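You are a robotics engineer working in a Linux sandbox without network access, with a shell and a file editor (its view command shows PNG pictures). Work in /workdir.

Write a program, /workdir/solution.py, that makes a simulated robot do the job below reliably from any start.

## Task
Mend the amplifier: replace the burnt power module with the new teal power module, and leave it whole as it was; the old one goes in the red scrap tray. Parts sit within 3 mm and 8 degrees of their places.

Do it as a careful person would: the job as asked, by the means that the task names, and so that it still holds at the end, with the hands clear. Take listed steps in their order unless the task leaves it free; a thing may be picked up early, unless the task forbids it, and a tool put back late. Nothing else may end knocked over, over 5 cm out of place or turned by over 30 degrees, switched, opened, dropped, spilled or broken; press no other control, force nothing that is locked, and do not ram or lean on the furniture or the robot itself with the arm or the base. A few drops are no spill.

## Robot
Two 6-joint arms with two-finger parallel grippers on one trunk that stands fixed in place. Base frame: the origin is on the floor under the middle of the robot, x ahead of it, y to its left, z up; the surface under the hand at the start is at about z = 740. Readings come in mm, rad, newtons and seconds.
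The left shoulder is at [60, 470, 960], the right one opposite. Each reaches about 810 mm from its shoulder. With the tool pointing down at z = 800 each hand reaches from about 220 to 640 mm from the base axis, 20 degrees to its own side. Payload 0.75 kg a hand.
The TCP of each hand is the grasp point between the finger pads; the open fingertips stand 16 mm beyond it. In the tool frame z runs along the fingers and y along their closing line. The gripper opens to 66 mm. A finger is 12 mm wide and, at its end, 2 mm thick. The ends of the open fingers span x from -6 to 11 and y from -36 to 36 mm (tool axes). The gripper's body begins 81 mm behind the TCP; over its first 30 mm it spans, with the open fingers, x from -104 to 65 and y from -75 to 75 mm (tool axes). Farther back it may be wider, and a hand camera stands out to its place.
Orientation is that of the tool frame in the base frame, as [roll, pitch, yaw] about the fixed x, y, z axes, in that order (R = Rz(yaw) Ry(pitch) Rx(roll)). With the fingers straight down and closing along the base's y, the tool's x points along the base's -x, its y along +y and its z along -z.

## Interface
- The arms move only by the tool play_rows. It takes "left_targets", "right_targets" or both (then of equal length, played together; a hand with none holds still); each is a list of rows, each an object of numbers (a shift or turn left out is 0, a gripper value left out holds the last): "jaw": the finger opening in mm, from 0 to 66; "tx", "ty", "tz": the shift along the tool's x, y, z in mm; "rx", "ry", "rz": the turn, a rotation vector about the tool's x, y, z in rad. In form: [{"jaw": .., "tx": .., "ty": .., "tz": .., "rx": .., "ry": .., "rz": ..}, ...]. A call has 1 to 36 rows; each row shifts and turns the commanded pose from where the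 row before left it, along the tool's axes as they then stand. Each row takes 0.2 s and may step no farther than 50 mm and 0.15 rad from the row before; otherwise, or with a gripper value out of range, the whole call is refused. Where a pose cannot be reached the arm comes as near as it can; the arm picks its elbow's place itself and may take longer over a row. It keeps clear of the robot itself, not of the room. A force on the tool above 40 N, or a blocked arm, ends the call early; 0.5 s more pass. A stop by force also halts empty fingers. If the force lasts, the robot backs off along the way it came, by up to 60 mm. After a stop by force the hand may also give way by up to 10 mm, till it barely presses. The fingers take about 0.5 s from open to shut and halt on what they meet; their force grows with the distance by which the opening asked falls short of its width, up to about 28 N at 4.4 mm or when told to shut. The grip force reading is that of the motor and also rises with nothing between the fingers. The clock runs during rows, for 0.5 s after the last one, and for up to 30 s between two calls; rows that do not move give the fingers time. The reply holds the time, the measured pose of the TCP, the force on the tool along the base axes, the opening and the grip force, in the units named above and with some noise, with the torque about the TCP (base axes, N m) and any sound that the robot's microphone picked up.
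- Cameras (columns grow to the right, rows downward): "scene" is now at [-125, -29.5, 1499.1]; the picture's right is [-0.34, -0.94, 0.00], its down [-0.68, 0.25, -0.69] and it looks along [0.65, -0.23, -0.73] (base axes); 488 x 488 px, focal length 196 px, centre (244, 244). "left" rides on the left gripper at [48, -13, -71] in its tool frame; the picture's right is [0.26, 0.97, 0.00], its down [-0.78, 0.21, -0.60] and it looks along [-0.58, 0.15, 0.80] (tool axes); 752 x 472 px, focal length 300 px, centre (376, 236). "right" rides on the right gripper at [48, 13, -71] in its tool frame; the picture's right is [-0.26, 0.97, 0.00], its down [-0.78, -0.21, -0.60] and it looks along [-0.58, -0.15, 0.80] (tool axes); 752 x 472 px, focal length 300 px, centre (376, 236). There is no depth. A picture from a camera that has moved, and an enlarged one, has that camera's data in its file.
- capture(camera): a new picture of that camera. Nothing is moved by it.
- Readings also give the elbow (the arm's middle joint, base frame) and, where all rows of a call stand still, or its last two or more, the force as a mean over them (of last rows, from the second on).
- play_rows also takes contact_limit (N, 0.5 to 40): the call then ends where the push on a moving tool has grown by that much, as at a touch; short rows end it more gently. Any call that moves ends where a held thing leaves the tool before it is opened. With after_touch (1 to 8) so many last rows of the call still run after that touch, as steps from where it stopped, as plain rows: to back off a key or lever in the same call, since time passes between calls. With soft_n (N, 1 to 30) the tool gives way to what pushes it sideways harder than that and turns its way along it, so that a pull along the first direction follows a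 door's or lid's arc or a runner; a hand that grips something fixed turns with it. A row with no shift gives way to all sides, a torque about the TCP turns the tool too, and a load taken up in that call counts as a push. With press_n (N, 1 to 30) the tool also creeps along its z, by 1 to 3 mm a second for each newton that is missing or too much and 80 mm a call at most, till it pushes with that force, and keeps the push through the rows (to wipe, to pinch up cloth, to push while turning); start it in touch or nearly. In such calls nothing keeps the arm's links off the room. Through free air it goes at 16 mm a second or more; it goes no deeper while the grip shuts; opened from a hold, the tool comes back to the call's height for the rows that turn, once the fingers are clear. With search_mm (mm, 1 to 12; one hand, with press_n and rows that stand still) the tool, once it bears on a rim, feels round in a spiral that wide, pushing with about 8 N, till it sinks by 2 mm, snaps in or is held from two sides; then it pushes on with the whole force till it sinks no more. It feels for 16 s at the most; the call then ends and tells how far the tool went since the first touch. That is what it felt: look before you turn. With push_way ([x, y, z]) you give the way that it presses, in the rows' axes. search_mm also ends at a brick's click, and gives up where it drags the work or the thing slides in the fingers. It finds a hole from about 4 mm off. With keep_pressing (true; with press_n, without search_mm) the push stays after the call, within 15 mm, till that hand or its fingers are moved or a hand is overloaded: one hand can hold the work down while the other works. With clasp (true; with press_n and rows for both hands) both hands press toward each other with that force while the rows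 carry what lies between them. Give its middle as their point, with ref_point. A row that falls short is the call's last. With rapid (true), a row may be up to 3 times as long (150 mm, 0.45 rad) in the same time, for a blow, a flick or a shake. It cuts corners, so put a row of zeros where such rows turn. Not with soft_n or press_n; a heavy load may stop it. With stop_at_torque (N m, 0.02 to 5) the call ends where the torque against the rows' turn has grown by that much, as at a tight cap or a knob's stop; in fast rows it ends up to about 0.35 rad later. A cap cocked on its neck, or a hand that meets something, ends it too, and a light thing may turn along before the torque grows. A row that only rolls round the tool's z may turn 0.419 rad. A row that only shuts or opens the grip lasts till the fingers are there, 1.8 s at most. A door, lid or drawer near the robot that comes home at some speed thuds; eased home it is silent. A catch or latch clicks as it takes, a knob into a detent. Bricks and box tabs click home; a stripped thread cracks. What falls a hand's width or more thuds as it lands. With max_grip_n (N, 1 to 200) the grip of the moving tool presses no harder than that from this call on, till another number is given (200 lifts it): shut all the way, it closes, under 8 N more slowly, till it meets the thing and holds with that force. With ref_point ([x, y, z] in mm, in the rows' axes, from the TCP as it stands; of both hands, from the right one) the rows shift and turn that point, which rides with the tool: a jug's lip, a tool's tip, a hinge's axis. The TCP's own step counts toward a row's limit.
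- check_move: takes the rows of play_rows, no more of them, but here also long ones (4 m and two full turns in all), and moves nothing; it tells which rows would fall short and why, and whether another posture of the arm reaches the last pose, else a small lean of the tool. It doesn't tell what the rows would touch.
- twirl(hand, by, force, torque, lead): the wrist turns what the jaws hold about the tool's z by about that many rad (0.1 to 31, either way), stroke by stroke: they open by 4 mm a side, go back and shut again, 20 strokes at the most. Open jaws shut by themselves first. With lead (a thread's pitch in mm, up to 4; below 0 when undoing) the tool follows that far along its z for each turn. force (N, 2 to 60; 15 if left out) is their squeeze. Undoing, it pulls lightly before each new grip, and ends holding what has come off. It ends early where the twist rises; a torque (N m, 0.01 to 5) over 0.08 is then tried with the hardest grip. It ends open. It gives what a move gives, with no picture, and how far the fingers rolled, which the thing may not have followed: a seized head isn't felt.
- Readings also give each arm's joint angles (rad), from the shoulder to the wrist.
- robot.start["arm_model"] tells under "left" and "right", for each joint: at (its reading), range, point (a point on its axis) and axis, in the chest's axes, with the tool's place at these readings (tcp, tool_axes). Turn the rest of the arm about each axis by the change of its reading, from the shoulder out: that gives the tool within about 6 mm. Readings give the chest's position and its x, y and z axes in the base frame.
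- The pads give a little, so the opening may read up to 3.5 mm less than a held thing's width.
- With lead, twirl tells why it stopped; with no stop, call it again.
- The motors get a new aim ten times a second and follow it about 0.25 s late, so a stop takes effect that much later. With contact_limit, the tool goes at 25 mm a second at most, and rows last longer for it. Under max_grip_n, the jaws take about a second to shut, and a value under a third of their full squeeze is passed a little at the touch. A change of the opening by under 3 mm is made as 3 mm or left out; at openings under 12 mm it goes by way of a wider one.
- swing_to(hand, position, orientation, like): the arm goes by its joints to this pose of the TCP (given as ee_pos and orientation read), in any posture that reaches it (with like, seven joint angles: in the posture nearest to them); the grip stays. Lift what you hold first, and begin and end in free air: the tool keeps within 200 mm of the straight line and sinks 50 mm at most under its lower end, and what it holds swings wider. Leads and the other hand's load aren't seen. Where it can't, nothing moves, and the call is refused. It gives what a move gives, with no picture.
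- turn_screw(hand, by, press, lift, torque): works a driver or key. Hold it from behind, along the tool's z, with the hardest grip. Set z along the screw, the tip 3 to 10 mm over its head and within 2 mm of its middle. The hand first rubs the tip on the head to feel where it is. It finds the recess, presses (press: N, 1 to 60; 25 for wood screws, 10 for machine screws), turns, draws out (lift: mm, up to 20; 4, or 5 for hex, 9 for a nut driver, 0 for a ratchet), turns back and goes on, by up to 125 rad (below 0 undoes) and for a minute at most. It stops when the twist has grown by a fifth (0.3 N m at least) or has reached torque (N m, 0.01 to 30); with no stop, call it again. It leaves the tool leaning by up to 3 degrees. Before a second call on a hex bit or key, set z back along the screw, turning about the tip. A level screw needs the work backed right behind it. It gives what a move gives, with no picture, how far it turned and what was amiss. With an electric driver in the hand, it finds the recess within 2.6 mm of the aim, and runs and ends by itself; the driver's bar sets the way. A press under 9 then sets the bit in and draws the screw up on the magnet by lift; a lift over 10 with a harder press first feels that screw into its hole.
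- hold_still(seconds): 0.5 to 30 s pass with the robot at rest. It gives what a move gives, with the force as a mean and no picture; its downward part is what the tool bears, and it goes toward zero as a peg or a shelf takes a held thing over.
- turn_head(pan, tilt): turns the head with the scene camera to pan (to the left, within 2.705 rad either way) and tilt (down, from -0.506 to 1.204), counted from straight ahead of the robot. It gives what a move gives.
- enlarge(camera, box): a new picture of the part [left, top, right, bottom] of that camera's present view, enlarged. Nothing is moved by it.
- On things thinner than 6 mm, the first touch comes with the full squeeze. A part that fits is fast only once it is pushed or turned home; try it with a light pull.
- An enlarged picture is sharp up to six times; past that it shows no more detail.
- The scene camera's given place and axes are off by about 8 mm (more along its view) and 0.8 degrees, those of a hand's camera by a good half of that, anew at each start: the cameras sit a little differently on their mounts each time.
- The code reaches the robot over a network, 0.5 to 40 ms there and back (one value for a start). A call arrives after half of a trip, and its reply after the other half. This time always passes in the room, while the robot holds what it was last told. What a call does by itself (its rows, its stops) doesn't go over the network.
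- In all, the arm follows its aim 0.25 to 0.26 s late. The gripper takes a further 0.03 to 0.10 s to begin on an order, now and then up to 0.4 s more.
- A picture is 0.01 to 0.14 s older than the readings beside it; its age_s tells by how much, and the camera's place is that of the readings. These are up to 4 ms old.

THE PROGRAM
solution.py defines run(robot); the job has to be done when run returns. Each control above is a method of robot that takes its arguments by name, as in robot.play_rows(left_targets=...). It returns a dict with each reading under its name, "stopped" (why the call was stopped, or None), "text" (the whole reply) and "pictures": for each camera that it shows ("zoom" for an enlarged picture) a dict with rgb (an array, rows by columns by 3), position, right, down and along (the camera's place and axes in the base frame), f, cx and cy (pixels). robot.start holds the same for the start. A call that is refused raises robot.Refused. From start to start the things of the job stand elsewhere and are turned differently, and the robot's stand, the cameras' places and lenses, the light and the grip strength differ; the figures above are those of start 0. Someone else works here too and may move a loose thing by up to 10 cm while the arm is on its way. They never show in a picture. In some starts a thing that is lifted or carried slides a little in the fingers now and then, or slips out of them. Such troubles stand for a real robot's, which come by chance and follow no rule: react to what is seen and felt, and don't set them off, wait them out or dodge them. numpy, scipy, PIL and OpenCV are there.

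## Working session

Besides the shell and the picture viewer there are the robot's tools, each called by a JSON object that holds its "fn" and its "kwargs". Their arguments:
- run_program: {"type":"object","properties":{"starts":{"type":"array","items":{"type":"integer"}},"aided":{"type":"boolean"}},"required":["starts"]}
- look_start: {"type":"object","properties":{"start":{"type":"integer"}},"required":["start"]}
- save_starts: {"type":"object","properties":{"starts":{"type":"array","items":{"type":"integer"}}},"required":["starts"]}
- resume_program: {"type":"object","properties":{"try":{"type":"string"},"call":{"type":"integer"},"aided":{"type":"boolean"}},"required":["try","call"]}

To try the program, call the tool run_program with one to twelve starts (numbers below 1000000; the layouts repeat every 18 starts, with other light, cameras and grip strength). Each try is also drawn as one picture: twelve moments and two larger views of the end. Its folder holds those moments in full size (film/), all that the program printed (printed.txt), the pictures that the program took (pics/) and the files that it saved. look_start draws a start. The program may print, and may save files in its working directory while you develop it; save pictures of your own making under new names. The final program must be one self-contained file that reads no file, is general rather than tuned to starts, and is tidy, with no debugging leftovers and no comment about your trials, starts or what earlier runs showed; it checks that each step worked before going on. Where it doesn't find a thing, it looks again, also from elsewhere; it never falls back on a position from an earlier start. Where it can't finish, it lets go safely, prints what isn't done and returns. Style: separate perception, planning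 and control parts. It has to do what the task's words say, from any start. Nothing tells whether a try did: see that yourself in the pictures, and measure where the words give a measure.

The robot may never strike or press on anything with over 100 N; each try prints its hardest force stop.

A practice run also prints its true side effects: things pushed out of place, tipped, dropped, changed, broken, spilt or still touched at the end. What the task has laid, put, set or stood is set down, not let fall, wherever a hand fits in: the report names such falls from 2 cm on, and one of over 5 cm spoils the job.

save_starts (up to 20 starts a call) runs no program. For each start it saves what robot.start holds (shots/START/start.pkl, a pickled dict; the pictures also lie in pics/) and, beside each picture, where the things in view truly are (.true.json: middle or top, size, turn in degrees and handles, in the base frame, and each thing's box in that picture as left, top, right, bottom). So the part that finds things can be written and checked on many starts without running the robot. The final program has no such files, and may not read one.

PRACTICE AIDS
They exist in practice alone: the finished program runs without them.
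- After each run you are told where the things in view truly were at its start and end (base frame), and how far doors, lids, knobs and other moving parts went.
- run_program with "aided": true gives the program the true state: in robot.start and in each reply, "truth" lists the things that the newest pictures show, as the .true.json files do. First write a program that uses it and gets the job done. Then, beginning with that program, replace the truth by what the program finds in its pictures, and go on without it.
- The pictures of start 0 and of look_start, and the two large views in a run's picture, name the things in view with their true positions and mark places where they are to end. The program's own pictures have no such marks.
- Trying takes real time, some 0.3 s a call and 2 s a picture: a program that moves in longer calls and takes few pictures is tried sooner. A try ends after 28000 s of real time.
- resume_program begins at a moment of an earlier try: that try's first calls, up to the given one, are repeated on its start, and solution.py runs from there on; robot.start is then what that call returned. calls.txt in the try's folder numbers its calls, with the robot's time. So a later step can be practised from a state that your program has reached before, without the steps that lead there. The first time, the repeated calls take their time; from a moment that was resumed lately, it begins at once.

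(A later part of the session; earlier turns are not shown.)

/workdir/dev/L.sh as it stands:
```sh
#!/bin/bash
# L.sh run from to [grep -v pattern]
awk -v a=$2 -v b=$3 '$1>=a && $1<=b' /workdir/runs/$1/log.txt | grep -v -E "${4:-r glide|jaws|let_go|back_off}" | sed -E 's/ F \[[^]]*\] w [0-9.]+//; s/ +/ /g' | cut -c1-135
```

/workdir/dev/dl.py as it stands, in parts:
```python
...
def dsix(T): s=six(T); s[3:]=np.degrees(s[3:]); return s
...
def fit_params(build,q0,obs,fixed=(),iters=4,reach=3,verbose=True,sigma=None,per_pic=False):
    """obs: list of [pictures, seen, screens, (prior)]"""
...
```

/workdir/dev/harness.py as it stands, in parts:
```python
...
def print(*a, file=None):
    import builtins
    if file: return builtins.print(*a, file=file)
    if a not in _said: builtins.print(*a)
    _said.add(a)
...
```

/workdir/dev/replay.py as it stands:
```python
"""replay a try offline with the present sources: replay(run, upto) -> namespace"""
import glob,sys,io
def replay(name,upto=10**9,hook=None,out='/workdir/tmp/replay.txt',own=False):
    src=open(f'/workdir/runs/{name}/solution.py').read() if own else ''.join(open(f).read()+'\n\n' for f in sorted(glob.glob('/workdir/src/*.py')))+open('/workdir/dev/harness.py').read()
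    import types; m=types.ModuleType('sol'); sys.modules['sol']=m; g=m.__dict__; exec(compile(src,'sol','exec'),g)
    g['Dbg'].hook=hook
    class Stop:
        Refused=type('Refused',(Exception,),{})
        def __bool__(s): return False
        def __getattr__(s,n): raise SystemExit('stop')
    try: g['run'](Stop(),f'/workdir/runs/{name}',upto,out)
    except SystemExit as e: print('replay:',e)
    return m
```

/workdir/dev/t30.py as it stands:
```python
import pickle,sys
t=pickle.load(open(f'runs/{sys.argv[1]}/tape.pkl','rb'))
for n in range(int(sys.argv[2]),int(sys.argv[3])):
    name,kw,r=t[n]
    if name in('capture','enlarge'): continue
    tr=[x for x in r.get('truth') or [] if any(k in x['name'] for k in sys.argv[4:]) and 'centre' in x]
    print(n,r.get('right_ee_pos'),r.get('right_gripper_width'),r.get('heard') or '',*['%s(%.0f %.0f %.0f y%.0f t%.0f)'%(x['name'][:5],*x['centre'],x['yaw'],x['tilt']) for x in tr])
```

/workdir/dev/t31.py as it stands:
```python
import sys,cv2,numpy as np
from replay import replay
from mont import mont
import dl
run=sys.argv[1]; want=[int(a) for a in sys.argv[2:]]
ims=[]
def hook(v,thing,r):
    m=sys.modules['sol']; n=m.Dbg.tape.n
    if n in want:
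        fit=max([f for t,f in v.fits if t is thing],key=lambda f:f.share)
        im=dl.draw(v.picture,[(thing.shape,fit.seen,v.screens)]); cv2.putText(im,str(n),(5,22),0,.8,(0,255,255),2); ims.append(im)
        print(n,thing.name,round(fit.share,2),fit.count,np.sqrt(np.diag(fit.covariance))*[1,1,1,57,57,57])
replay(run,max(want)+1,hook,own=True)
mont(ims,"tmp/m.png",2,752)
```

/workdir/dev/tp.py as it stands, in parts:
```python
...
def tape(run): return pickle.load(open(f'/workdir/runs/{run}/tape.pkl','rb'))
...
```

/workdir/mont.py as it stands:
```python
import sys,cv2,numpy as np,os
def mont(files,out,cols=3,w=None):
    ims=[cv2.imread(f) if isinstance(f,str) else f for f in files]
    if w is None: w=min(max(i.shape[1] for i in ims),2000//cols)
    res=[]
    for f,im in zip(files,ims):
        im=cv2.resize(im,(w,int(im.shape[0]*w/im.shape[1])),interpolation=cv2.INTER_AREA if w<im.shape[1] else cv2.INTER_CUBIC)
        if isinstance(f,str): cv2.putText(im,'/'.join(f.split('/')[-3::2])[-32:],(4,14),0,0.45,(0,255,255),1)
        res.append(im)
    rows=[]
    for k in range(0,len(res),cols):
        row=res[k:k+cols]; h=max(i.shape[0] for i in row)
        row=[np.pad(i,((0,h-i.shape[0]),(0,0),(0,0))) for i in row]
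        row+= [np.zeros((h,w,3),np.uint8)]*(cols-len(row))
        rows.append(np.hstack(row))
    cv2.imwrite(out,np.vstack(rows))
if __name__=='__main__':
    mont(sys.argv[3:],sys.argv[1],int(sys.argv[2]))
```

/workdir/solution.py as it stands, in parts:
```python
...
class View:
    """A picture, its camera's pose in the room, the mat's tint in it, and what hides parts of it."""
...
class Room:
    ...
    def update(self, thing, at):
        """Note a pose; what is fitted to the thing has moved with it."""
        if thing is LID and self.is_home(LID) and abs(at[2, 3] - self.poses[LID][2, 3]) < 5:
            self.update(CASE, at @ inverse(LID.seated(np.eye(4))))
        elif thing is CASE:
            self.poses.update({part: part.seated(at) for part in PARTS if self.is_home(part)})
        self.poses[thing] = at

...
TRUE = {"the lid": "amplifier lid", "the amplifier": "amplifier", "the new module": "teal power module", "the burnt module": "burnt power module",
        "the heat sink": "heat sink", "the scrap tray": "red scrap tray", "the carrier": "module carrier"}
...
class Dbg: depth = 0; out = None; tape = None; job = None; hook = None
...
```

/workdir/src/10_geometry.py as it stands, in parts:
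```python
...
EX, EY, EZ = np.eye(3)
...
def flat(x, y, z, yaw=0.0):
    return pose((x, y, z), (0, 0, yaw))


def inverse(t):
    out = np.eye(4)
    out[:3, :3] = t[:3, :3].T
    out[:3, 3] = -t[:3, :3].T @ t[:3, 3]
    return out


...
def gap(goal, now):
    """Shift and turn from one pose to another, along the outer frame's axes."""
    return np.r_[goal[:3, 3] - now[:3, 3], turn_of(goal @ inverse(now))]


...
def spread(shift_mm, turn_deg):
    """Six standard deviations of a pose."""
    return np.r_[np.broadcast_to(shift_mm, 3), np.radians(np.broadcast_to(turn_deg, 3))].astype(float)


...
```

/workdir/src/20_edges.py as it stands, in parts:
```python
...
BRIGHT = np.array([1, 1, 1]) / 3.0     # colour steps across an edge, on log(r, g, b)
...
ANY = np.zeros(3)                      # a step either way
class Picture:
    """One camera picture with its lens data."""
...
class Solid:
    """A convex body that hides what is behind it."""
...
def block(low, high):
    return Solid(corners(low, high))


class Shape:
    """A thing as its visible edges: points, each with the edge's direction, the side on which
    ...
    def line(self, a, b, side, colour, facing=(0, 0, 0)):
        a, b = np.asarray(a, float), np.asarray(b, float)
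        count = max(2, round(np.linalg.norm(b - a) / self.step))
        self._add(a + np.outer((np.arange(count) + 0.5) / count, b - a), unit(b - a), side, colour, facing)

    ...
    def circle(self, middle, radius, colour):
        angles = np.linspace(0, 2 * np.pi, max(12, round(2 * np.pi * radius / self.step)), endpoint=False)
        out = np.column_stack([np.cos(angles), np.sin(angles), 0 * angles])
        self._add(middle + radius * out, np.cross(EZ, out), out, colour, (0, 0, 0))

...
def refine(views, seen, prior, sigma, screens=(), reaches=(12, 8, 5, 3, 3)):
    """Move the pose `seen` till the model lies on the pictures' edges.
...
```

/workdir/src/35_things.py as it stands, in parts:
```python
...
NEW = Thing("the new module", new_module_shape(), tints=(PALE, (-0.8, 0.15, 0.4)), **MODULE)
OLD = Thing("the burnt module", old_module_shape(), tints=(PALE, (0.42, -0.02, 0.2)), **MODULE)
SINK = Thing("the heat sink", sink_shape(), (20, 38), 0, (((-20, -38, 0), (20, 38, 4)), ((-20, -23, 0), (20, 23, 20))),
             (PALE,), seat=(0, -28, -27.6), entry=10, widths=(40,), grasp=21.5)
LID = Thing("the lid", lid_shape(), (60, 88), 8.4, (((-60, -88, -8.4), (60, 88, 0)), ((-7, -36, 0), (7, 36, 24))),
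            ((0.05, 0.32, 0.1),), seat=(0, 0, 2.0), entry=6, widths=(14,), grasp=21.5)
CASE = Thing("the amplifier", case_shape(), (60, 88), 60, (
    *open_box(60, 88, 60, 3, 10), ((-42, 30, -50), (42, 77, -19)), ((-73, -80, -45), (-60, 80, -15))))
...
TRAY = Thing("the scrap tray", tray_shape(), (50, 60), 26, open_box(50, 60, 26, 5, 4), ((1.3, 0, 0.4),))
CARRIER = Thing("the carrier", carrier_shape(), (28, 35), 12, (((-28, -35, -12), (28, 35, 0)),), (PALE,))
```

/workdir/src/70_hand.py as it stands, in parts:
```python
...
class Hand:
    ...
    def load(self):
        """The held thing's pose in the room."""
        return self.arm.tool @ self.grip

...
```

View /workdir/tmp/m.png

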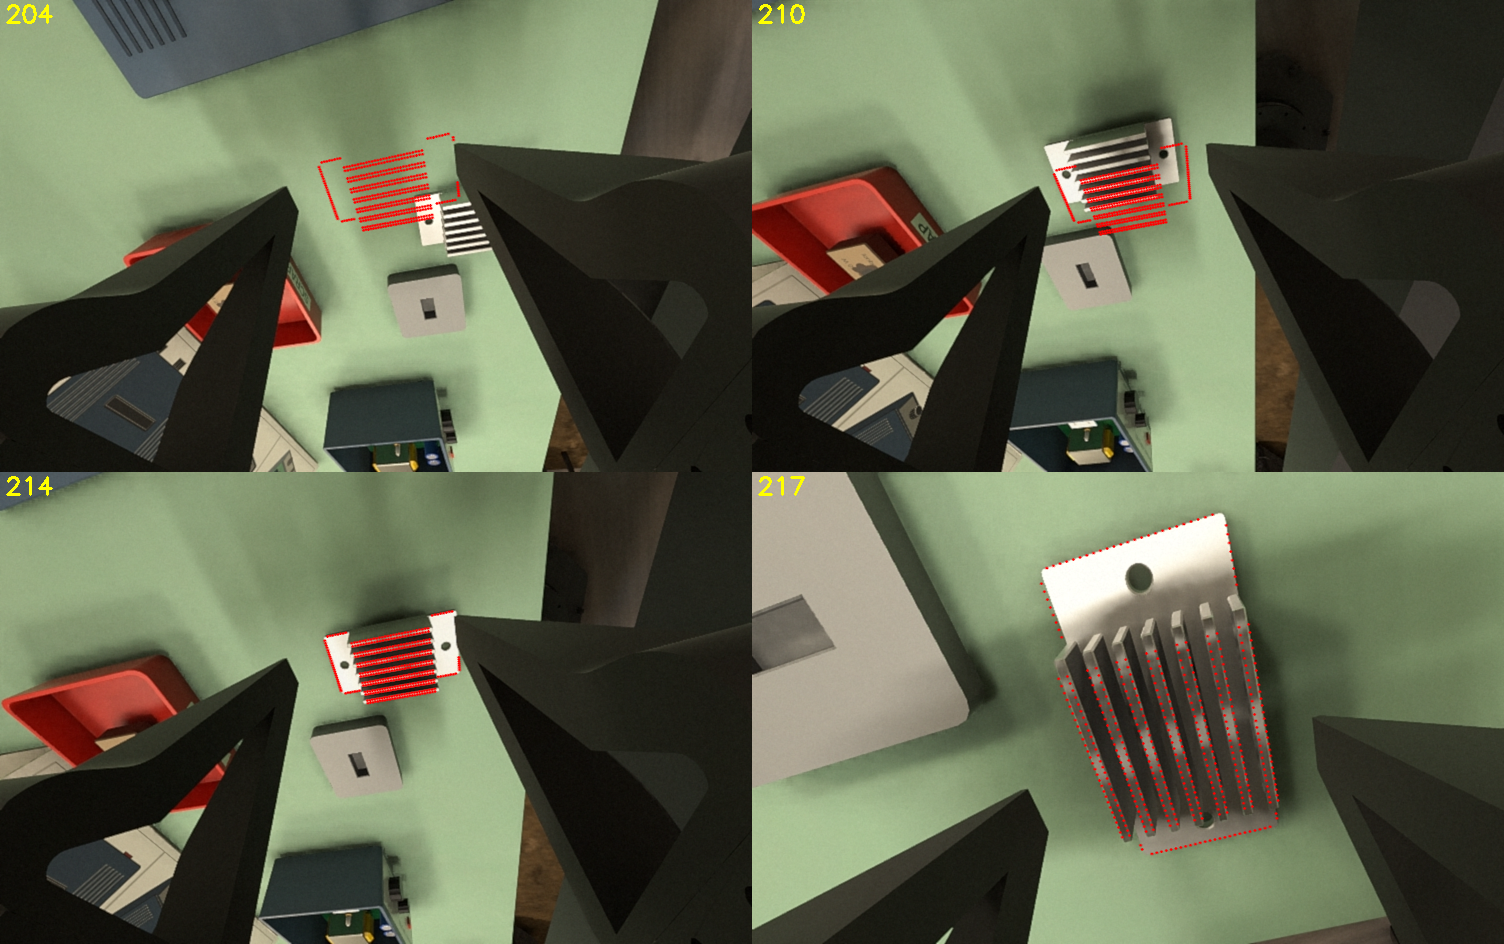

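```bash
cd /workdir && cat > dev/S.py <<'E'
"""slides, slips and moves in runs"""
import pickle,sys,glob,numpy as np
for d in sorted(sum([glob.glob(f'runs/{a}_*') for a in sys.argv[1:]],[])):
    try: t=pickle.load(open(d+'/tape.pkl','rb'))
    except Exception: continue
    out=[]; last={}; w=66; ee=None
    for n,(name,kw,r) in enumerate(t):
        if 'right_ee_pos' not in r: continue
        w0,e0=w,ee; w=r['right_gripper_width']; ee=np.array(r['right_ee_pos']); g=r['right_grasp_force']
        for x in r.get('truth') or []:
            if 'centre' not in x or x['name']=='leaflet': continue
            k=x['name'].replace('amplifier lid','lid').split()[0]; c=np.array(x['centre']); dist=np.linalg.norm(c-ee)
            held=g>15 and w>8 and dist<45
            if k in last:
                c0,d0,h0,n0,t0=last[k]
                if held and h0 and abs(dist-d0)>3.5 and c[2]>765: out.append(f'{n}:{k} slid {dist-d0:.0f}')
                if h0 and not held and w<5: out.append(f'{n}:{k} OUT h{ee[2]-740:.0f}->({c[0]:.0f} {c[1]:.0f} {c[2]:.0f} t{x["tilt"]})')
                if not held and not h0 and np.linalg.norm(c-c0)>12 and k!='amplifier' and (n-n0<2 or d0>60): out.append(f'{n}:{k} moved {np.linalg.norm(c-c0):.0f} t{x["tilt"]}')
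                if k=='amplifier' and np.linalg.norm(c-c0)>5: out.append(f'{n}:AMP moved {np.linalg.norm(c-c0):.0f}')
            last[k]=(c,dist,held,n,x['tilt'])
    if out: print(d[5:],'; '.join(out))
E
python3 dev/S.py 022 023 024 026
```

```text
022_start4 123:amplifier slid 9; 170:amplifier slid -5; 173:amplifier slid -12; 219:amplifier slid -4
023_start0 70:amplifier slid 4
023_start7 127:amplifier slid 6; 198:amplifier slid -10; 243:heat slid 4; 265:amplifier slid -4
023_start9 34:lid slid -4
024_start0 117:amplifier slid 9; 145:teal moved 53 t2; 169:amplifier slid -6; 172:amplifier slid -12; 222:amplifier slid -9
024_start1 37:lid slid 7; 68:heat slid 8; 125:amplifier slid 6
024_start13 43:lid slid 7; 75:amplifier slid 4; 138:amplifier slid 5; 142:burnt slid 4; 186:amplifier slid -9; 208:amplifier slid 9; 212:amplifier slid -6; 221:amplifier slid -4; 236:amplifier slid 4; 237:amplifier slid 11; 242:amplifier slid -6; 307:amplifier slid -8; 454:lid slid 5; 718:lid slid 5
024_start16 35:lid slid -4; 297:lid slid 7
024_start17 37:lid slid 7; 66:amplifier slid 5; 167:teal slid 4; 173:amplifier slid -7; 174:amplifier slid -4; 278:lid slid 6; 348:lid slid 6; 475:lid slid 5; 553:lid slid 4
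024_start3 36:lid slid 4; 165:amplifier slid -4; 168:amplifier slid -9; 259:lid slid 5; 264:lid slid 7; 274:lid slid 6; 279:lid OUT h65->(379 -401 756 t0); 303:lid OUT h94->(375 -402 756 t0); 329:lid OUT h92->(375 -401 756 t0); 355:lid slid -4
024_start8 133:amplifier slid 5; 187:amplifier slid -13; 252:amplifier slid -5
024_start9 37:lid slid -4; 131:amplifier slid 6; 160:teal moved 59 t29; 162:teal moved 19 t29; 189:teal slid 5; 217:amplifier slid -15; 247:heat slid 4; 249:heat slid 4
026_start36 131:amplifier slid 10; 182:amplifier slid -11; 346:amplifier slid -4
026_start37 359:lid OUT h106->(371 -412 756 t0)
026_start38 137:burnt slid -5; 199:heat moved 67 t0
026_start39 179:amplifier slid -4; 182:amplifier slid -8
026_start40 162:amplifier slid -6; 165:amplifier slid -10
026_start41 122:amplifier slid 8; 164:amplifier slid -6; 167:amplifier slid -10; 193:heat moved 68 t0; 195:heat moved 30 t0; 224:amplifier slid -4; 260:lid slid 7
026_start42 74:heat slid -4; 162:teal moved 57 t0; 164:teal moved 17 t0; 221:amplifier slid -4; 225:amplifier slid -13; 272:amplifier slid -4
026_start43 198:amplifier slid -12
026_start44 131:amplifier slid 6; 137:burnt slid 4; 158:teal moved 53 t0; 160:teal moved 28 t0; 178:amplifier slid -7; 181:amplifier slid -9
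026_start45 41:lid slid -4
026_start46 168:amplifier slid -11; 215:amplifier slid -4
026_start47 176:amplifier slid -10
```

```bash
cd /workdir && for d in runs/02[2346]_*; do awk -v d=${d#runs/} '/close_on/{th=$3 $4} / grip /{ if(($3*$3+$4*$4+$5*$5)>6 || $6*$6+$7*$7+$8*$8>9) s=s " " $1 ":" substr(th,1,4) "(" $3 " " $4 " " $5 "|" $6 " " $7 " " $8 ")"} END{if(s) print d, s}' $d/log.txt; done | cut -c1-330;  python3 dev/t30.py 026_start37 356 361 lid; dev/L.sh 026_start37 350 360 xx
```

```text
024_start1  38:lid(0.0 -0.3 -6.9|0.7 -0.0 -0.1) 69:heat(0.0 0.9 -5.1|-0.5 -0.0 -0.1)
024_start13  44:lid(-0.0 0.8 -6.1|-0.6 0.1 0.0) 143:burn(-0.1 0.2 -3.3|0.0 -0.5 -0.1) 147:burn(-0.1 0.1 -3.3|-0.9 -0.4 -0.1) 305:newm(-0.1 -0.1 -4.4|0.4 -0.0 -0.1) 316:newm(-0.1 -0.1 -4.5|0.3 -0.5 -0.1) 464:lid(0.0 -1.0 -5.6|0.0 0.0 -0.1) 724:lid(-0.0 -1.2 -3.7|-0.1 0.0 0.0)
024_start16  301:lid(0.0 0.2 -4.9|-0.0 -0.0 -0.1) 307:lid(0.0 0.2 -4.9|-0.0 -0.0 -0.0)
024_start17  171:newm(-0.1 -0.2 -3.9|0.5 -0.6 -0.2) 178:newm(-0.1 -0.2 -3.9|0.4 -0.6 -0.2) 210:heat(0.1 0.3 -2.5|0.4 -0.3 -0.1) 220:heat(0.1 0.3 -2.5|0.4 -0.2 -0.1) 313:lid(0.1 -0.3 -3.0|-0.2 -0.2 -0.1) 349:lid(0.1 -1.5 -5.5|-0.5 -0.1 -0.1) 476:lid(0.1 0.4 -4.9|0.6 -0.2 -0.1) 559:lid(0.0 -1.8 -8.7|-1.1 -0.1 -0.1)
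024_start9  77:heat(0.1 0.3 -3.1|0.6 -0.2 -0.1) 251:heat(0.1 -0.2 -5.9|0.6 -0.1 -0.0) 256:heat(0.1 -0.2 -5.9|0.6 -0.3 -0.0)
026_start37  332:lidg(0.0 0.7 -3.7|0.7 0.0 -0.1)
026_start41  262:lidg(0.0 0.4 -6.9|0.3 -0.0 0.0) 265:lidg(0.0 0.4 -6.9|0.3 -0.0 0.0)
357 [378.1, -407.8, 771.1] 28.4  ampli(377 -412 756 y-90 t0)
358 [378.3, -407.8, 771.2] 13.2  ampli(377 -412 756 y-90 t0)
359 [375.1, -408.6, 845.9] 0.0  ampli(371 -412 756 y-91 t0)
360 [375.1, -408.6, 845.8] 28.0  ampli(371 -412 756 y-91 t0)
 350 r settle [390.0 -420.1 806.6 y89.7 t15.0] miss -0.1 0.1 -1.3 0.1 0.5 0.1 True
 351 r glide [389.8 -413.5 772.3 y89.7 t14.9] miss 0.1 2.5 -0.9 0.1 -0.0 0.2
 355 r settle [389.6 -410.8 771.0 y89.9 t15.1] miss 0.3 -0.1 0.5 -0.1 -0.2 -0.1 True
 356 spot lid [390.1 -411.3 748.9 y-0.1 t0.4] (0.9, 205) 1 true(377 -412 756 y0 t0)
 357 r settle [389.8 -410.8 771.0 y89.9 t15.1] miss 0.3 -0.0 -0.1 -0.1 -0.1 0.1 True
 358 r jaws [390.0 -410.8 771.1 y89.9 t15.1] miss 
 358 lift T[390.0 -410.8 771.1 y89.9 t15.1]
 359 !! glide Trouble('stopped in row 9 (right hand): the held thing left the tool; the commanded pose is now the measured one')
 359 recover
 359 end_brace
 359 back_off
 360 r jaws [386.8 -410.9 846.6 y89.7 t15.1] miss 
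```

```bash
cd /workdir && for s in 36 47; do n=$(grep -m1 'seat heat' runs/026_start$s/log.txt | awk '{print $1}'); m=$(grep -m1 '!!' runs/026_start$s/log.txt | awk '{print $1}'); dev/L.sh 026_start$s $n $m 'r glide|jaws|let_go|back_off|unplug|observe|lean (-7|-10|-13|-16|[0-9])' | cut -c1-112; echo; done
```

```text
 225 grip 0.1 0.3 -0.0 -0.2 -0.4 -0.4 load [558.1 -460.9 815.1 y0.0 t0.5] true(561 -466 825 y0 t1)
 225 seat heat sink [0.0 -28.0 -27.6 y0.0 t0.0]
 227 spot amplifier [449.1 -28.2 801.4 y1.0 t1.2] (0.92, 185) 2 true(449 -30 770 y0 t0)
 229 r settle [449.8 -53.8 825.9 y91.5 t0.4] miss -0.3 0.0 -0.5 0.1 -0.0 -0.0 True
 230 grip -0.0 0.2 0.1 -0.0 -0.0 -0.4 load [449.8 -56.4 804.5 y1.1 t0.4] true(456 -61 814 y1 t0)
 231 spot amplifier [448.2 -29.3 800.9 y1.3 t0.6] (0.94, 156) 1 true(449 -30 770 y0 t0)
 237 r settle [449.1 -55.1 808.5 y91.8 t0.3] miss -0.3 0.5 1.2 0.2 0.1 -0.2 True
 238 grip 0.1 0.2 0.0 0.0 -0.1 -0.4 load [449.3 -57.8 787.1 y1.4 t0.3] true(455 -63 797 y1 t1)
 238 r settle [449.1 -55.1 808.5 y91.8 t0.3] miss -0.3 0.5 0.3 0.2 0.3 -0.1 True
 238 push_home [448.9 -57.2 773.3 y1.3 t0.0]
 239 r lean -1 [447.4 -56.2 804.3 y91.8 t0.7] miss 1.4 1.6 1.3 0.6 -0.2 -0.1
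 240 r lean -1 [447.6 -55.9 804.2 y91.8 t0.6] miss 1.2 1.3 -2.9 0.5 -0.1 -0.1
 241 r lean -4 [448.0 -55.0 803.9 y91.8 t0.1] miss 0.8 0.4 -2.7 0.1 0.1 -0.1
 246 r lean -19 [447.9 -55.0 803.8 y91.7 t0.1] miss 0.9 0.4 -3.0 0.1 0.1 -0.0
 252 spot amplifier [448.9 -28.3 801.2 y1.1 t0.7] (0.93, 168) 1 true(449 -30 770 y0 t0)
 254 r settle [449.7 -54.5 825.2 y91.5 t0.3] miss -0.4 0.7 -0.1 0.1 -0.2 0.1 True
 255 grip -0.0 0.2 0.1 0.3 0.1 -0.3 load [449.7 -57.0 803.8 y1.2 t0.4] true(455 -62 813 y1 t0)
 256 spot amplifier [449.1 -28.8 801.2 y1.3 t0.8] (0.95, 160) 1 true(449 -30 770 y0 t0)
 260 r settle [449.7 -54.4 809.4 y91.9 t0.6] miss -0.0 0.2 0.6 0.3 -0.3 -0.3 True
 261 grip 0.0 0.2 0.1 0.3 -0.1 -0.3 load [449.7 -57.2 788.0 y1.6 t0.3] true(455 -62 797 y1 t1)
 261 r settle [449.7 -54.4 809.4 y91.9 t0.6] miss -0.0 0.2 -0.4 0.3 -0.1 -0.3 True
 261 push_home [449.7 -56.8 773.6 y1.3 t0.0]
 262 r lean -1 [449.5 -54.6 804.0 y91.9 t0.4] miss 0.1 0.5 2.3 0.1 0.2 -0.3
 263 r lean -1 [449.8 -54.4 803.7 y91.9 t0.4] miss -0.2 0.3 -2.7 -0.0 0.3 -0.3
 264 r lean -4 [449.8 -54.3 803.8 y91.9 t0.4] miss -0.2 0.2 -3.1 -0.0 0.3 -0.3
 269 r lean -19 [450.0 -54.2 803.6 y91.9 t0.5] miss -0.4 0.1 -3.0 0.1 0.1 -0.3
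 272 !! seat Trouble('the heat sink does not go home')
 272 recover
 272 end_brace

 212 grip 0.0 -0.0 -0.7 0.1 0.3 0.0 load [576.4 -352.0 818.2 y0.0 t0.2] true(577 -347 829 y0 t0)
 212 seat heat sink [0.0 -28.0 -27.6 y0.0 t0.0]
 214 spot amplifier [358.3 -34.6 800.9 y0.7 t0.8] (0.94, 181) 1 true(350 -29 770 y1 t0)
 216 r settle [358.6 -59.7 825.1 y90.7 t0.2] miss -0.2 -0.0 0.4 0.1 -0.2 -0.0 True
 217 grip 0.0 -0.0 -0.7 0.3 0.3 0.1 load [358.7 -62.5 802.9 y0.8 t0.2] true(357 -60 813 y1 t0)
 218 spot amplifier [357.8 -35.2 800.6 y0.7 t0.7] (0.95, 149) 1 true(350 -29 770 y1 t0)
 224 r settle [357.7 -60.7 809.3 y90.7 t0.7] miss 0.2 0.4 0.9 0.5 -0.2 -0.1 True
 225 grip 0.0 -0.0 -0.7 0.2 0.3 0.1 load [357.8 -63.8 787.1 y0.8 t0.5] true(356 -62 797 y1 t1)
 225 r settle [357.7 -60.7 809.3 y90.7 t0.7] miss 0.2 0.4 -0.1 0.5 -0.2 -0.1 True
 225 push_home [358.1 -63.2 773.0 y0.7 t0.0]
 226 r lean -1 [358.5 -58.5 808.4 y90.7 t0.4] miss -0.5 -1.8 -2.1 -0.0 0.0 -0.1
 227 r lean -1 [358.0 -58.3 808.2 y90.7 t0.1] miss -0.0 -2.0 -2.8 -0.1 -0.2 -0.1
 228 r lean -4 [357.4 -59.3 804.5 y90.8 t0.3] miss 0.6 -1.0 0.7 0.1 -0.4 -0.1
 229 r lean -4 [357.4 -59.3 804.4 y90.8 t0.3] miss 0.6 -1.0 -2.9 0.1 -0.4 -0.1
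 234 r lean -19 [357.6 -59.1 804.0 y90.8 t0.1] miss 0.3 -1.2 -2.9 -0.1 -0.2 -0.2
 240 spot amplifier [358.4 -34.6 801.1 y0.7 t0.8] (0.96, 183) 1 true(350 -29 770 y1 t0)
 242 r settle [358.9 -59.7 825.8 y90.2 t0.6] miss -0.3 0.1 -0.2 0.2 0.1 0.4 True
 243 grip 0.1 0.0 -0.7 0.6 0.2 0.1 load [359.1 -62.7 803.6 y0.3 t0.3] true(357 -61 813 y1 t0)
 244 spot amplifier [358.1 -35.2 800.9 y0.9 t0.8] (0.94, 151) 1 true(350 -29 770 y1 t0)
 253 r settle [358.0 -59.2 809.8 y90.8 t1.0] miss 0.4 -0.9 0.7 0.4 -0.3 0.0 False
 254 grip 0.1 0.0 -0.6 0.5 0.2 0.1 load [358.0 -62.4 787.7 y0.8 t0.6] true(356 -60 798 y1 t1)
 257 r settle [358.4 -60.4 807.8 y90.7 t0.9] miss -0.1 0.2 1.7 0.4 -0.4 0.1 True
 257 push_home [358.5 -63.2 773.3 y0.9 t0.0]
 258 r lean -1 [359.3 -59.3 806.2 y90.7 t0.5] miss -1.0 -0.9 -1.5 -0.0 -0.2 0.1
 259 r lean -1 [359.3 -59.3 805.0 y90.7 t0.4] miss -1.0 -0.9 -1.8 -0.1 -0.1 0.1
 260 r lean -1 [359.3 -59.4 804.0 y90.7 t0.4] miss -1.0 -0.8 -2.0 -0.1 -0.1 0.1
 261 r lean -1 [359.3 -59.4 803.9 y90.7 t0.4] miss -1.0 -0.8 -2.9 -0.1 -0.1 0.1
 262 r lean -4 [359.5 -59.2 803.8 y90.7 t0.5] miss -1.2 -1.0 -2.9 -0.1 0.1 0.1
 267 r lean -19 [359.5 -59.3 803.6 y90.8 t0.5] miss -1.1 -0.9 -2.9 -0.4 0.3 -0.0
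 273 !! seat Trouble('the heat sink does not go home')
 273 recover
 273 end_brace
```

```bash
cd /workdir && grep 'spot amplifier' runs/026_start36/log.txt | tail -12 | sed -E 's/ +/ /g' | cut -c1-70; PYTHONPATH=$PYTHONPATH:dev:. python3 dev/t31.py 026_start36 227 231; cp tmp/m.png tmp/m1.png;  PYTHONPATH=$PYTHONPATH:dev:. python3 dev/t31.py 026_start47 214 218; python3 -c "
import cv2,numpy as np
cv2.imwrite('tmp/m.png',np.vstack([cv2.imread('tmp/m1.png'),cv2.imread('tmp/m.png')]))"
```

```text
 227 spot amplifier [449.1 -28.2 801.4 y1.0 t1.2] (0.92, 185) 2 true(4
 231 spot amplifier [448.2 -29.3 800.9 y1.3 t0.6] (0.94, 156) 1 true(4
 252 spot amplifier [448.9 -28.3 801.2 y1.1 t0.7] (0.93, 168) 1 true(4
 256 spot amplifier [449.1 -28.8 801.2 y1.3 t0.8] (0.95, 160) 1 true(4
 302 spot amplifier [448.9 -28.2 801.0 y1.1 t0.7] (0.87, 182) 2 true(4
 307 spot amplifier [449.1 -28.8 801.1 y1.2 t0.7] (0.94, 154) 1 true(4
 337 spot amplifier [449.3 -25.2 800.3 y0.6 t0.3] (0.9, 156) 1 true(44
 341 spot amplifier [449.4 -25.3 800.3 y0.7 t0.1] (0.98, 159) 1 true(4
 359 spot amplifier [449.0 -25.6 800.5 y0.7 t0.2] (0.97, 230) 1 true(4
 362 spot amplifier [449.4 -25.5 800.2 y0.6 t0.2] (0.95, 264) 1 true(4
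 388 spot amplifier [449.1 -25.2 799.9 y0.6 t0.3] (0.95, 222) 1 true(4
 390 spot amplifier [449.2 -26.4 800.3 y0.5 t0.2] (1.0, 130) 1 true(44
227 the amplifier 0.92 185 [0.2 0.1 0.2 0.1 0.4 0.1]
231 the amplifier 0.94 156 [0.1 0.1 0.1 0.1 0.2 0.1]
replay: stop
214 the amplifier 0.94 181 [0.1 0.1 0.1 0.1 0.3 0.1]
218 the amplifier 0.95 149 [0.1 0.1 0.1 0.1 0.2 0.1]
replay: stop
```

View /workdir/tmp/m.png

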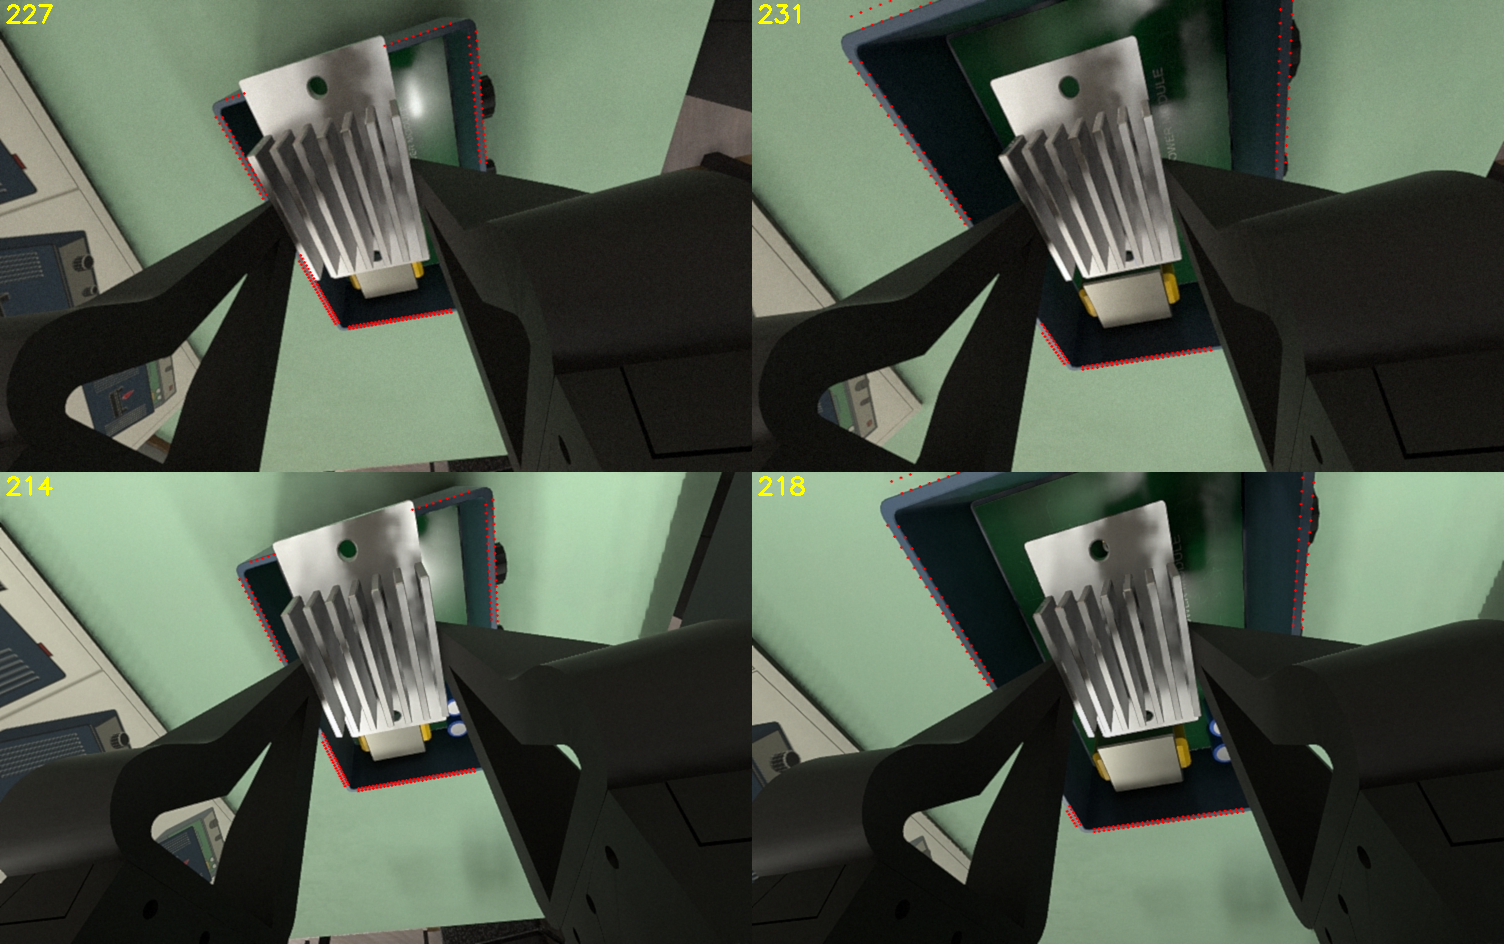

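```bash
cd /workdir && nproc && free -g | head -2 && du -sh runs && df -h . | tail -1 && cat > dev/collect.py <<'E'
"""collect the views of runs: tmp/views/RUN.pkl"""
import sys,glob,pickle,os,numpy as np
from multiprocessing import Pool
from replay import replay
import replay as R
def one(run):
    out=[]
    def hook(v,thing,r): pass
    import types
    src=open(f'/workdir/runs/{run}/solution.py').read()
    m=types.ModuleType('sol'); sys.modules['sol']=m; g=m.__dict__; exec(compile(src,'sol','exec'),g)
    loc=m.View.locate; seen={}
    def locate(v,thing,guess,slack,trust=None):
        f=loc(v,thing,guess,slack,trust); n=m.Dbg.tape.n; job=m.Dbg.job; key=(n,thing.name)
        if key not in seen:
            tr=m.Dbg.tape.truth.get(m.TRUE[thing.name],(0,None))
            seen[key]=dict(run=run,n=n,thing=thing.name,guess=guess,slack=slack,trust=trust,place=v.place,mat=v.mat,held=job.right.held is thing,
                screens=[([s.points for s in a],b) for a,b in v.screens],share=-1,true=tr[1] if tr[0]==n else None,pic=list(m.Dbg.tape.tape[n][2]['pictures'].values())[0],camera=m.Dbg.tape.tape[n][1]['camera'])
        if f.share>seen[key]['share']: seen[key].update(share=f.share,pose=f.pose,sure=f.sure)
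        return f
    m.View.locate=locate
    class Stop:
        Refused=type('Refused',(Exception,),{})
        def __bool__(s): return False
    try: g['run'](Stop(),f'/workdir/runs/{run}',10**9,'/dev/null')
    except SystemExit as e: pass
    pickle.dump(list(seen.values()),open(f'/workdir/tmp/views/{run}.pkl','wb')); return len(seen)
if __name__=='__main__':
    os.makedirs('/workdir/tmp/views',exist_ok=True)
    runs=[d[5:] for a in sys.argv[1:] for d in sorted(glob.glob(f'runs/{a}*'))]
    with Pool(os.cpu_count(),maxtasksperchild=1) as p: print(p.map(one,runs,1))
E
export OMP_NUM_THREADS=1; time PYTHONPATH=$PYTHONPATH:dev:. python3 dev/collect.py 024 026 | tail -1
```

```text
2
               total        used        free      shared  buff/cache   available
Mem:               3           0           2           0           0           3
2.9G	runs
/dev/vda        252G  4.4G   77G   6% /
[73, 70, 159, 76, 141, 93, 70, 81, 89, 90, 70, 85, 67, 69, 80, 72, 73, 19, 73, 80]
real	6m55.884s
user	12m14.725s
sys	0m17.874s
```

```bash
cd /workdir && cat > dev/vs.py <<'E'
from dl import *
THINGS={t.name:t for t in(NEW,OLD,SINK,LID,CASE,TRAY,CARRIER)}
def records(name,runs='*'):
    for f in sorted(glob.glob(f'/workdir/tmp/views/{runs}.pkl')):
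        for r in pickle.load(open(f,'rb')):
            if r['thing']==name: yield r
def as_view(r):
    p=Picture({**r['pic'],'rgb':cv2.imdecode(r['pic']['png'],1)})
    return View(p,r['place'],r['mat'],[([Solid(s) for s in a],b) for a,b in r['screens']])
def label(im,s): cv2.putText(im,s,(5,22),0,.8,(0,255,255),2); return im
E
cat > dev/t36.py <<'E'
from vs import *
def sink(out,fin,holes=False):
    shape = Shape(1.5)
    for s in (-1, 1):
        shape.line((-18.5, s * 38.1, 4), (18.5, s * 38.1, 4), s * EY, out)
        for e in (-1, 1):
            shape.line((e * 20.05, s * 24, 4), (e * 20.05, s * 36.5, 4), e * EX, out)
        for k in range(-3, 4):
            if fin is not None: shape.line((6.29 * k + s * 0.95, -21, 20), (6.29 * k + s * 0.95, 21, 20), s * EX, fin)
        if holes: shape.circle(np.array((0,s*31,4.)),2.7,ANY)
    shape.solids = [block((-19.9, -22.9, 4), (19.9, 22.9, 19.5))]
    return shape
var={'now':sink(BRIGHT,BRIGHT),'any/br':sink(ANY,BRIGHT),'any':sink(ANY,ANY),'nofin':sink(ANY,None)}
rows=[];low=[]
for r in records(SINK.name):
    if r['share']<0.5: continue
    v=as_view(r); seen=inverse(v.place)@r['pose']
    fs=[refine([(v.picture,s)],seen,seen,spread(3,2),v.screens,(3,3)) for s in var.values()]
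    rows.append([f.share for f in fs])
    if fs[0].share<0.85: low.append(r); print(r['run'],r['n'],r['held'],np.round(rows[-1],2),dsix(inverse(seen)@fs[2].seen).round(1))
print(len(rows),np.percentile(rows,[1,10,50],axis=0))
E
PYTHONPATH=$PYTHONPATH:dev:. python3 dev/t36.py
```

```text
024_start1 69 True [0.83 0.83 0.84 1.  ] [ 0.  -0.1  0.   0.2 -0.   0. ]
024_start1 210 False [0.85 0.85 0.88 1.  ] [ 0.  -0.   0.1 -0.  -0.1 -0. ]
024_start13 83 True [0.81 0.81 0.84 1.  ] [ 0.  -0.   0.1 -0.1 -0.1 -0. ]
024_start13 338 False [0.77 0.77 0.8  1.  ] [ 0. -0.  0. -0. -0. -0.]
024_start13 342 False [0.8  0.8  0.89 1.  ] [ 0.  -0.   0.1 -0.1 -0.1 -0.1]
024_start13 345 True [0.84 0.84 0.85 1.  ] [ 0.1 -0.   0.1 -0.2 -0.2 -0.1]
024_start16 234 False [0.85 0.85 0.89 1.  ] [ 0. -0.  0. -0. -0. -0.]
024_start17 71 True [0.76 0.76 0.83 0.67] [ 0.  -0.   0.1 -0.  -0.1 -0. ]
024_start17 197 False [0.76 0.75 0.83 1.  ] [ 0.  -0.   0.  -0.  -0.1 -0.1]
024_start17 202 False [0.78 0.78 0.85 1.  ] [ 0.1 -0.   0.  -0.  -0.1 -0.2]
024_start17 205 True [0.77 0.79 0.81 0.88] [ 0.  -0.   0.  -0.1 -0.1 -0.1]
024_start3 198 False [0.82 0.82 0.83 1.  ] [-0. -0.  0. -0.  0.  0.]
024_start3 207 True [0.83 0.83 0.86 1.  ] [-0.  -0.   0.1 -0.1 -0.  -0. ]
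024_start9 246 True [0.84 0.85 0.93 0.98] [-0.  -0.   0.1 -0.2  0.1 -0. ]
026_start37 79 True [0.82 0.82 0.85 1.  ] [ 0.1 -0.   0.1 -0.1 -0.2 -0.1]
026_start37 206 False [0.71 0.71 0.81 1.  ] [ 0.1 -0.   0.1 -0.2 -0.1 -0.1]
026_start37 223 True [0.81 0.81 0.84 1.  ] [ 0.  -0.   0.1 -0.1 -0.1 -0.1]
026_start38 67 True [0.8  0.8  0.83 0.97] [ 0.1 -0.   0.2 -0.2 -0.2 -0.1]
026_start38 210 False [0.5  0.5  0.51 0.28] [ 0.2 -0.1 -0.3 -0.2  0.1 -0.1]
026_start38 212 False [0.58 0.58 0.58 0.21] [ 0.  -0.1 -0.3 -0.1  0.3 -0.1]
026_start38 217 False [0.55 0.55 0.6  0.84] [-0.1  0.  -0.2  0.2  0.2  0.1]
026_start38 224 False [0.53 0.54 0.64 0.85] [ 0.   0.  -0.1  0.2 -0.1 -0. ]
026_start38 231 False [0.57 0.58 0.64 0.85] [-0.1  0.1 -0.4  0.4  0.2  0. ]
026_start38 238 False [0.55 0.56 0.65 0.85] [ 0.1 -0.   0.2 -0.3 -0.2 -0. ]
026_start38 245 False [0.55 0.56 0.61 0.85] [-0.1  0.1 -0.4  0.4  0.2  0. ]
026_start38 252 False [0.54 0.55 0.62 0.86] [ 0.   0.   0.1  0.1 -0.1 -0. ]
026_start38 259 False [0.55 0.56 0.65 0.86] [ 0.1 -0.   0.2 -0.3 -0.2 -0. ]
026_start39 63 True [0.84 0.83 0.83 1.  ] [ 0.  -0.   0.  -0.  -0.1 -0. ]
026_start39 207 False [0.77 0.77 0.79 1.  ] [-0.  -0.   0.1 -0.1  0.   0. ]
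026_start39 210 False [0.78 0.78 0.86 1.  ] [ 0.  -0.   0.1 -0.1 -0.1 -0.1]
026_start39 213 True [0.83 0.83 0.83 0.99] [ 0.  -0.   0.  -0.  -0.1 -0. ]
026_start41 214 True [0.81 0.84 0.9  0.88] [-0.1  0.1  0.2 -0.6  0.3 -0.2]
026_start42 75 True [0.8  0.81 0.83 0.87] [ 0.  -0.   0.2 -0.2 -0.2 -0. ]
026_start42 250 False [0.73 0.73 0.78 1.  ] [ 0.  -0.   0.1 -0.1 -0.1 -0. ]
026_start42 257 False [0.77 0.77 0.85 1.  ] [ 0.  -0.   0.1 -0.1 -0.  -0.1]
026_start42 260 True [0.82 0.82 0.83 0.88] [ 0.  -0.   0.1 -0.1 -0.1 -0. ]
026_start43 64 True [0.82 0.82 0.85 0.95] [ 0.  -0.   0.1 -0.1 -0.1  0. ]
026_start43 67 True [0.83 0.83 0.87 1.  ] [ 0.  -0.   0.1 -0.1 -0.1 -0. ]
026_start43 225 False [0.84 0.84 0.84 1.  ] [-0. -0.  0. -0.  0.  0.]
026_start43 230 True [0.82 0.82 0.84 0.88] [ 0.  -0.   0.1 -0.1 -0.  -0. ]
026_start43 236 True [0.84 0.85 0.89 1.  ] [ 0.  -0.   0.  -0.  -0.1 -0. ]
026_start44 64 True [0.84 0.84 0.85 0.95] [-0.1 -0.   0.1 -0.1  0.2  0. ]
026_start46 65 True [0.8  0.8  0.82 0.98] [ 0.  -0.   0.1 -0.1 -0.1 -0. ]
026_start46 194 False [0.73 0.73 0.73 1.  ] [ 0. -0.  0. -0. -0.  0.]
026_start46 201 False [0.78 0.78 0.8  0.63] [ 0.  -0.2  0.1  0.2 -0.1 -0. ]
026_start46 205 True [0.83 0.83 0.84 0.88] [ 0. -0.  0. -0. -0. -0.]
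285 [[0.54 0.55 0.61 0.66]
 [0.82 0.82 0.84 0.95]
 [0.93 0.93 0.93 1.  ]]
```

```bash
cd /workdir && cat > dev/t36.py <<'E'
from vs import *
def sink(step=1.0,n=6,r=2.7,y=31,fin=BRIGHT,side=True):
    shape = Shape(step)
    for s in (-1, 1):
        shape.line((-18.5, s * 38.1, 4), (18.5, s * 38.1, 4), s * EY, ANY)
        for e in (-1, 1):
            shape.line((e * 20.05, s * 24, 4), (e * 20.05, s * 36.5, 4), e * EX, ANY)
        shape.circle(np.array((0,s*y,4.)),r,ANY)
        if side: shape.line((s*19.85,-21,20),(s*19.85,21,20),s*EX,ANY,-s*EX)
    shape.step=42/n
    for s in (-1, 1):
        for k in range(-3, 4):
            shape.line((6.29 * k + s * 0.95, -21, 20), (6.29 * k + s * 0.95, 21, 20), s * EX, fin)
    shape.solids = [block((-19.9, -22.9, 4), (19.9, 22.9, 19.5))]
    return shape
if __name__=='__main__':
  R=[r for r in records(SINK.name) if r['share']>0.52 and r['n'] not in(210,212)]
  obs=[]
  for r in R[::8]:
    v=as_view(r); obs.append([[v.picture],inverse(v.place)@r['pose'],v.screens])
  q=fit_params(lambda r,y: sink(r=r,y=y),dict(r=2.7,y=31),obs,iters=3,verbose=False); print(q); del obs
  var={'now':SINK.shape,'6':sink(n=6,**q),'10':sink(n=10,**q),'6any':sink(n=6,fin=ANY,**q),'6ns':sink(n=6,side=False,**q)}
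  good=[];bad=[]
  for r in R:
    v=as_view(r); seen=inverse(v.place)@r['pose']
    good.append([refine([(v.picture,s)],seen,seen,spread(3,2),v.screens,(3,3)).share for s in var.values()])
    b=[]
    for s in var.values():
        fs=[refine([(v.picture,s)],seen@flat(x,0,0),seen@flat(x,0,0),spread(9,4.5),v.screens,(5,3,3)) for x in(-6.3,6.3)]
        b.append(max([f.share for f in fs if np.linalg.norm(gap(f.seen,seen)[:3])>3]+[0]))
    bad.append(b)
  print(list(var)); print(np.percentile(good,[0,3,10,50],axis=0)); print(np.percentile(bad,[50,90,100],axis=0)); print(np.percentile(np.array(good)-bad,[0,3,50],axis=0))
E
PYTHONPATH=$PYTHONPATH:dev:. python3 dev/t36.py
```

```text
{'r': np.float64(2.699885050010967), 'y': np.float64(31.182264159517402)}
['now', '6', '10', '6any', '6ns']
[[0.53 0.67 0.63 0.7  0.65]
 [0.73 0.76 0.75 0.79 0.72]
 [0.82 0.85 0.84 0.89 0.83]
 [0.93 0.96 0.95 0.96 0.95]]
[[0.83 0.69 0.72 0.69 0.68]
 [0.88 0.74 0.77 0.75 0.74]
 [0.91 0.81 0.82 0.8  0.79]]
[[0.   0.04 0.04 0.03 0.02]
 [0.02 0.17 0.14 0.18 0.15]
 [0.1  0.26 0.23 0.27 0.26]]
```

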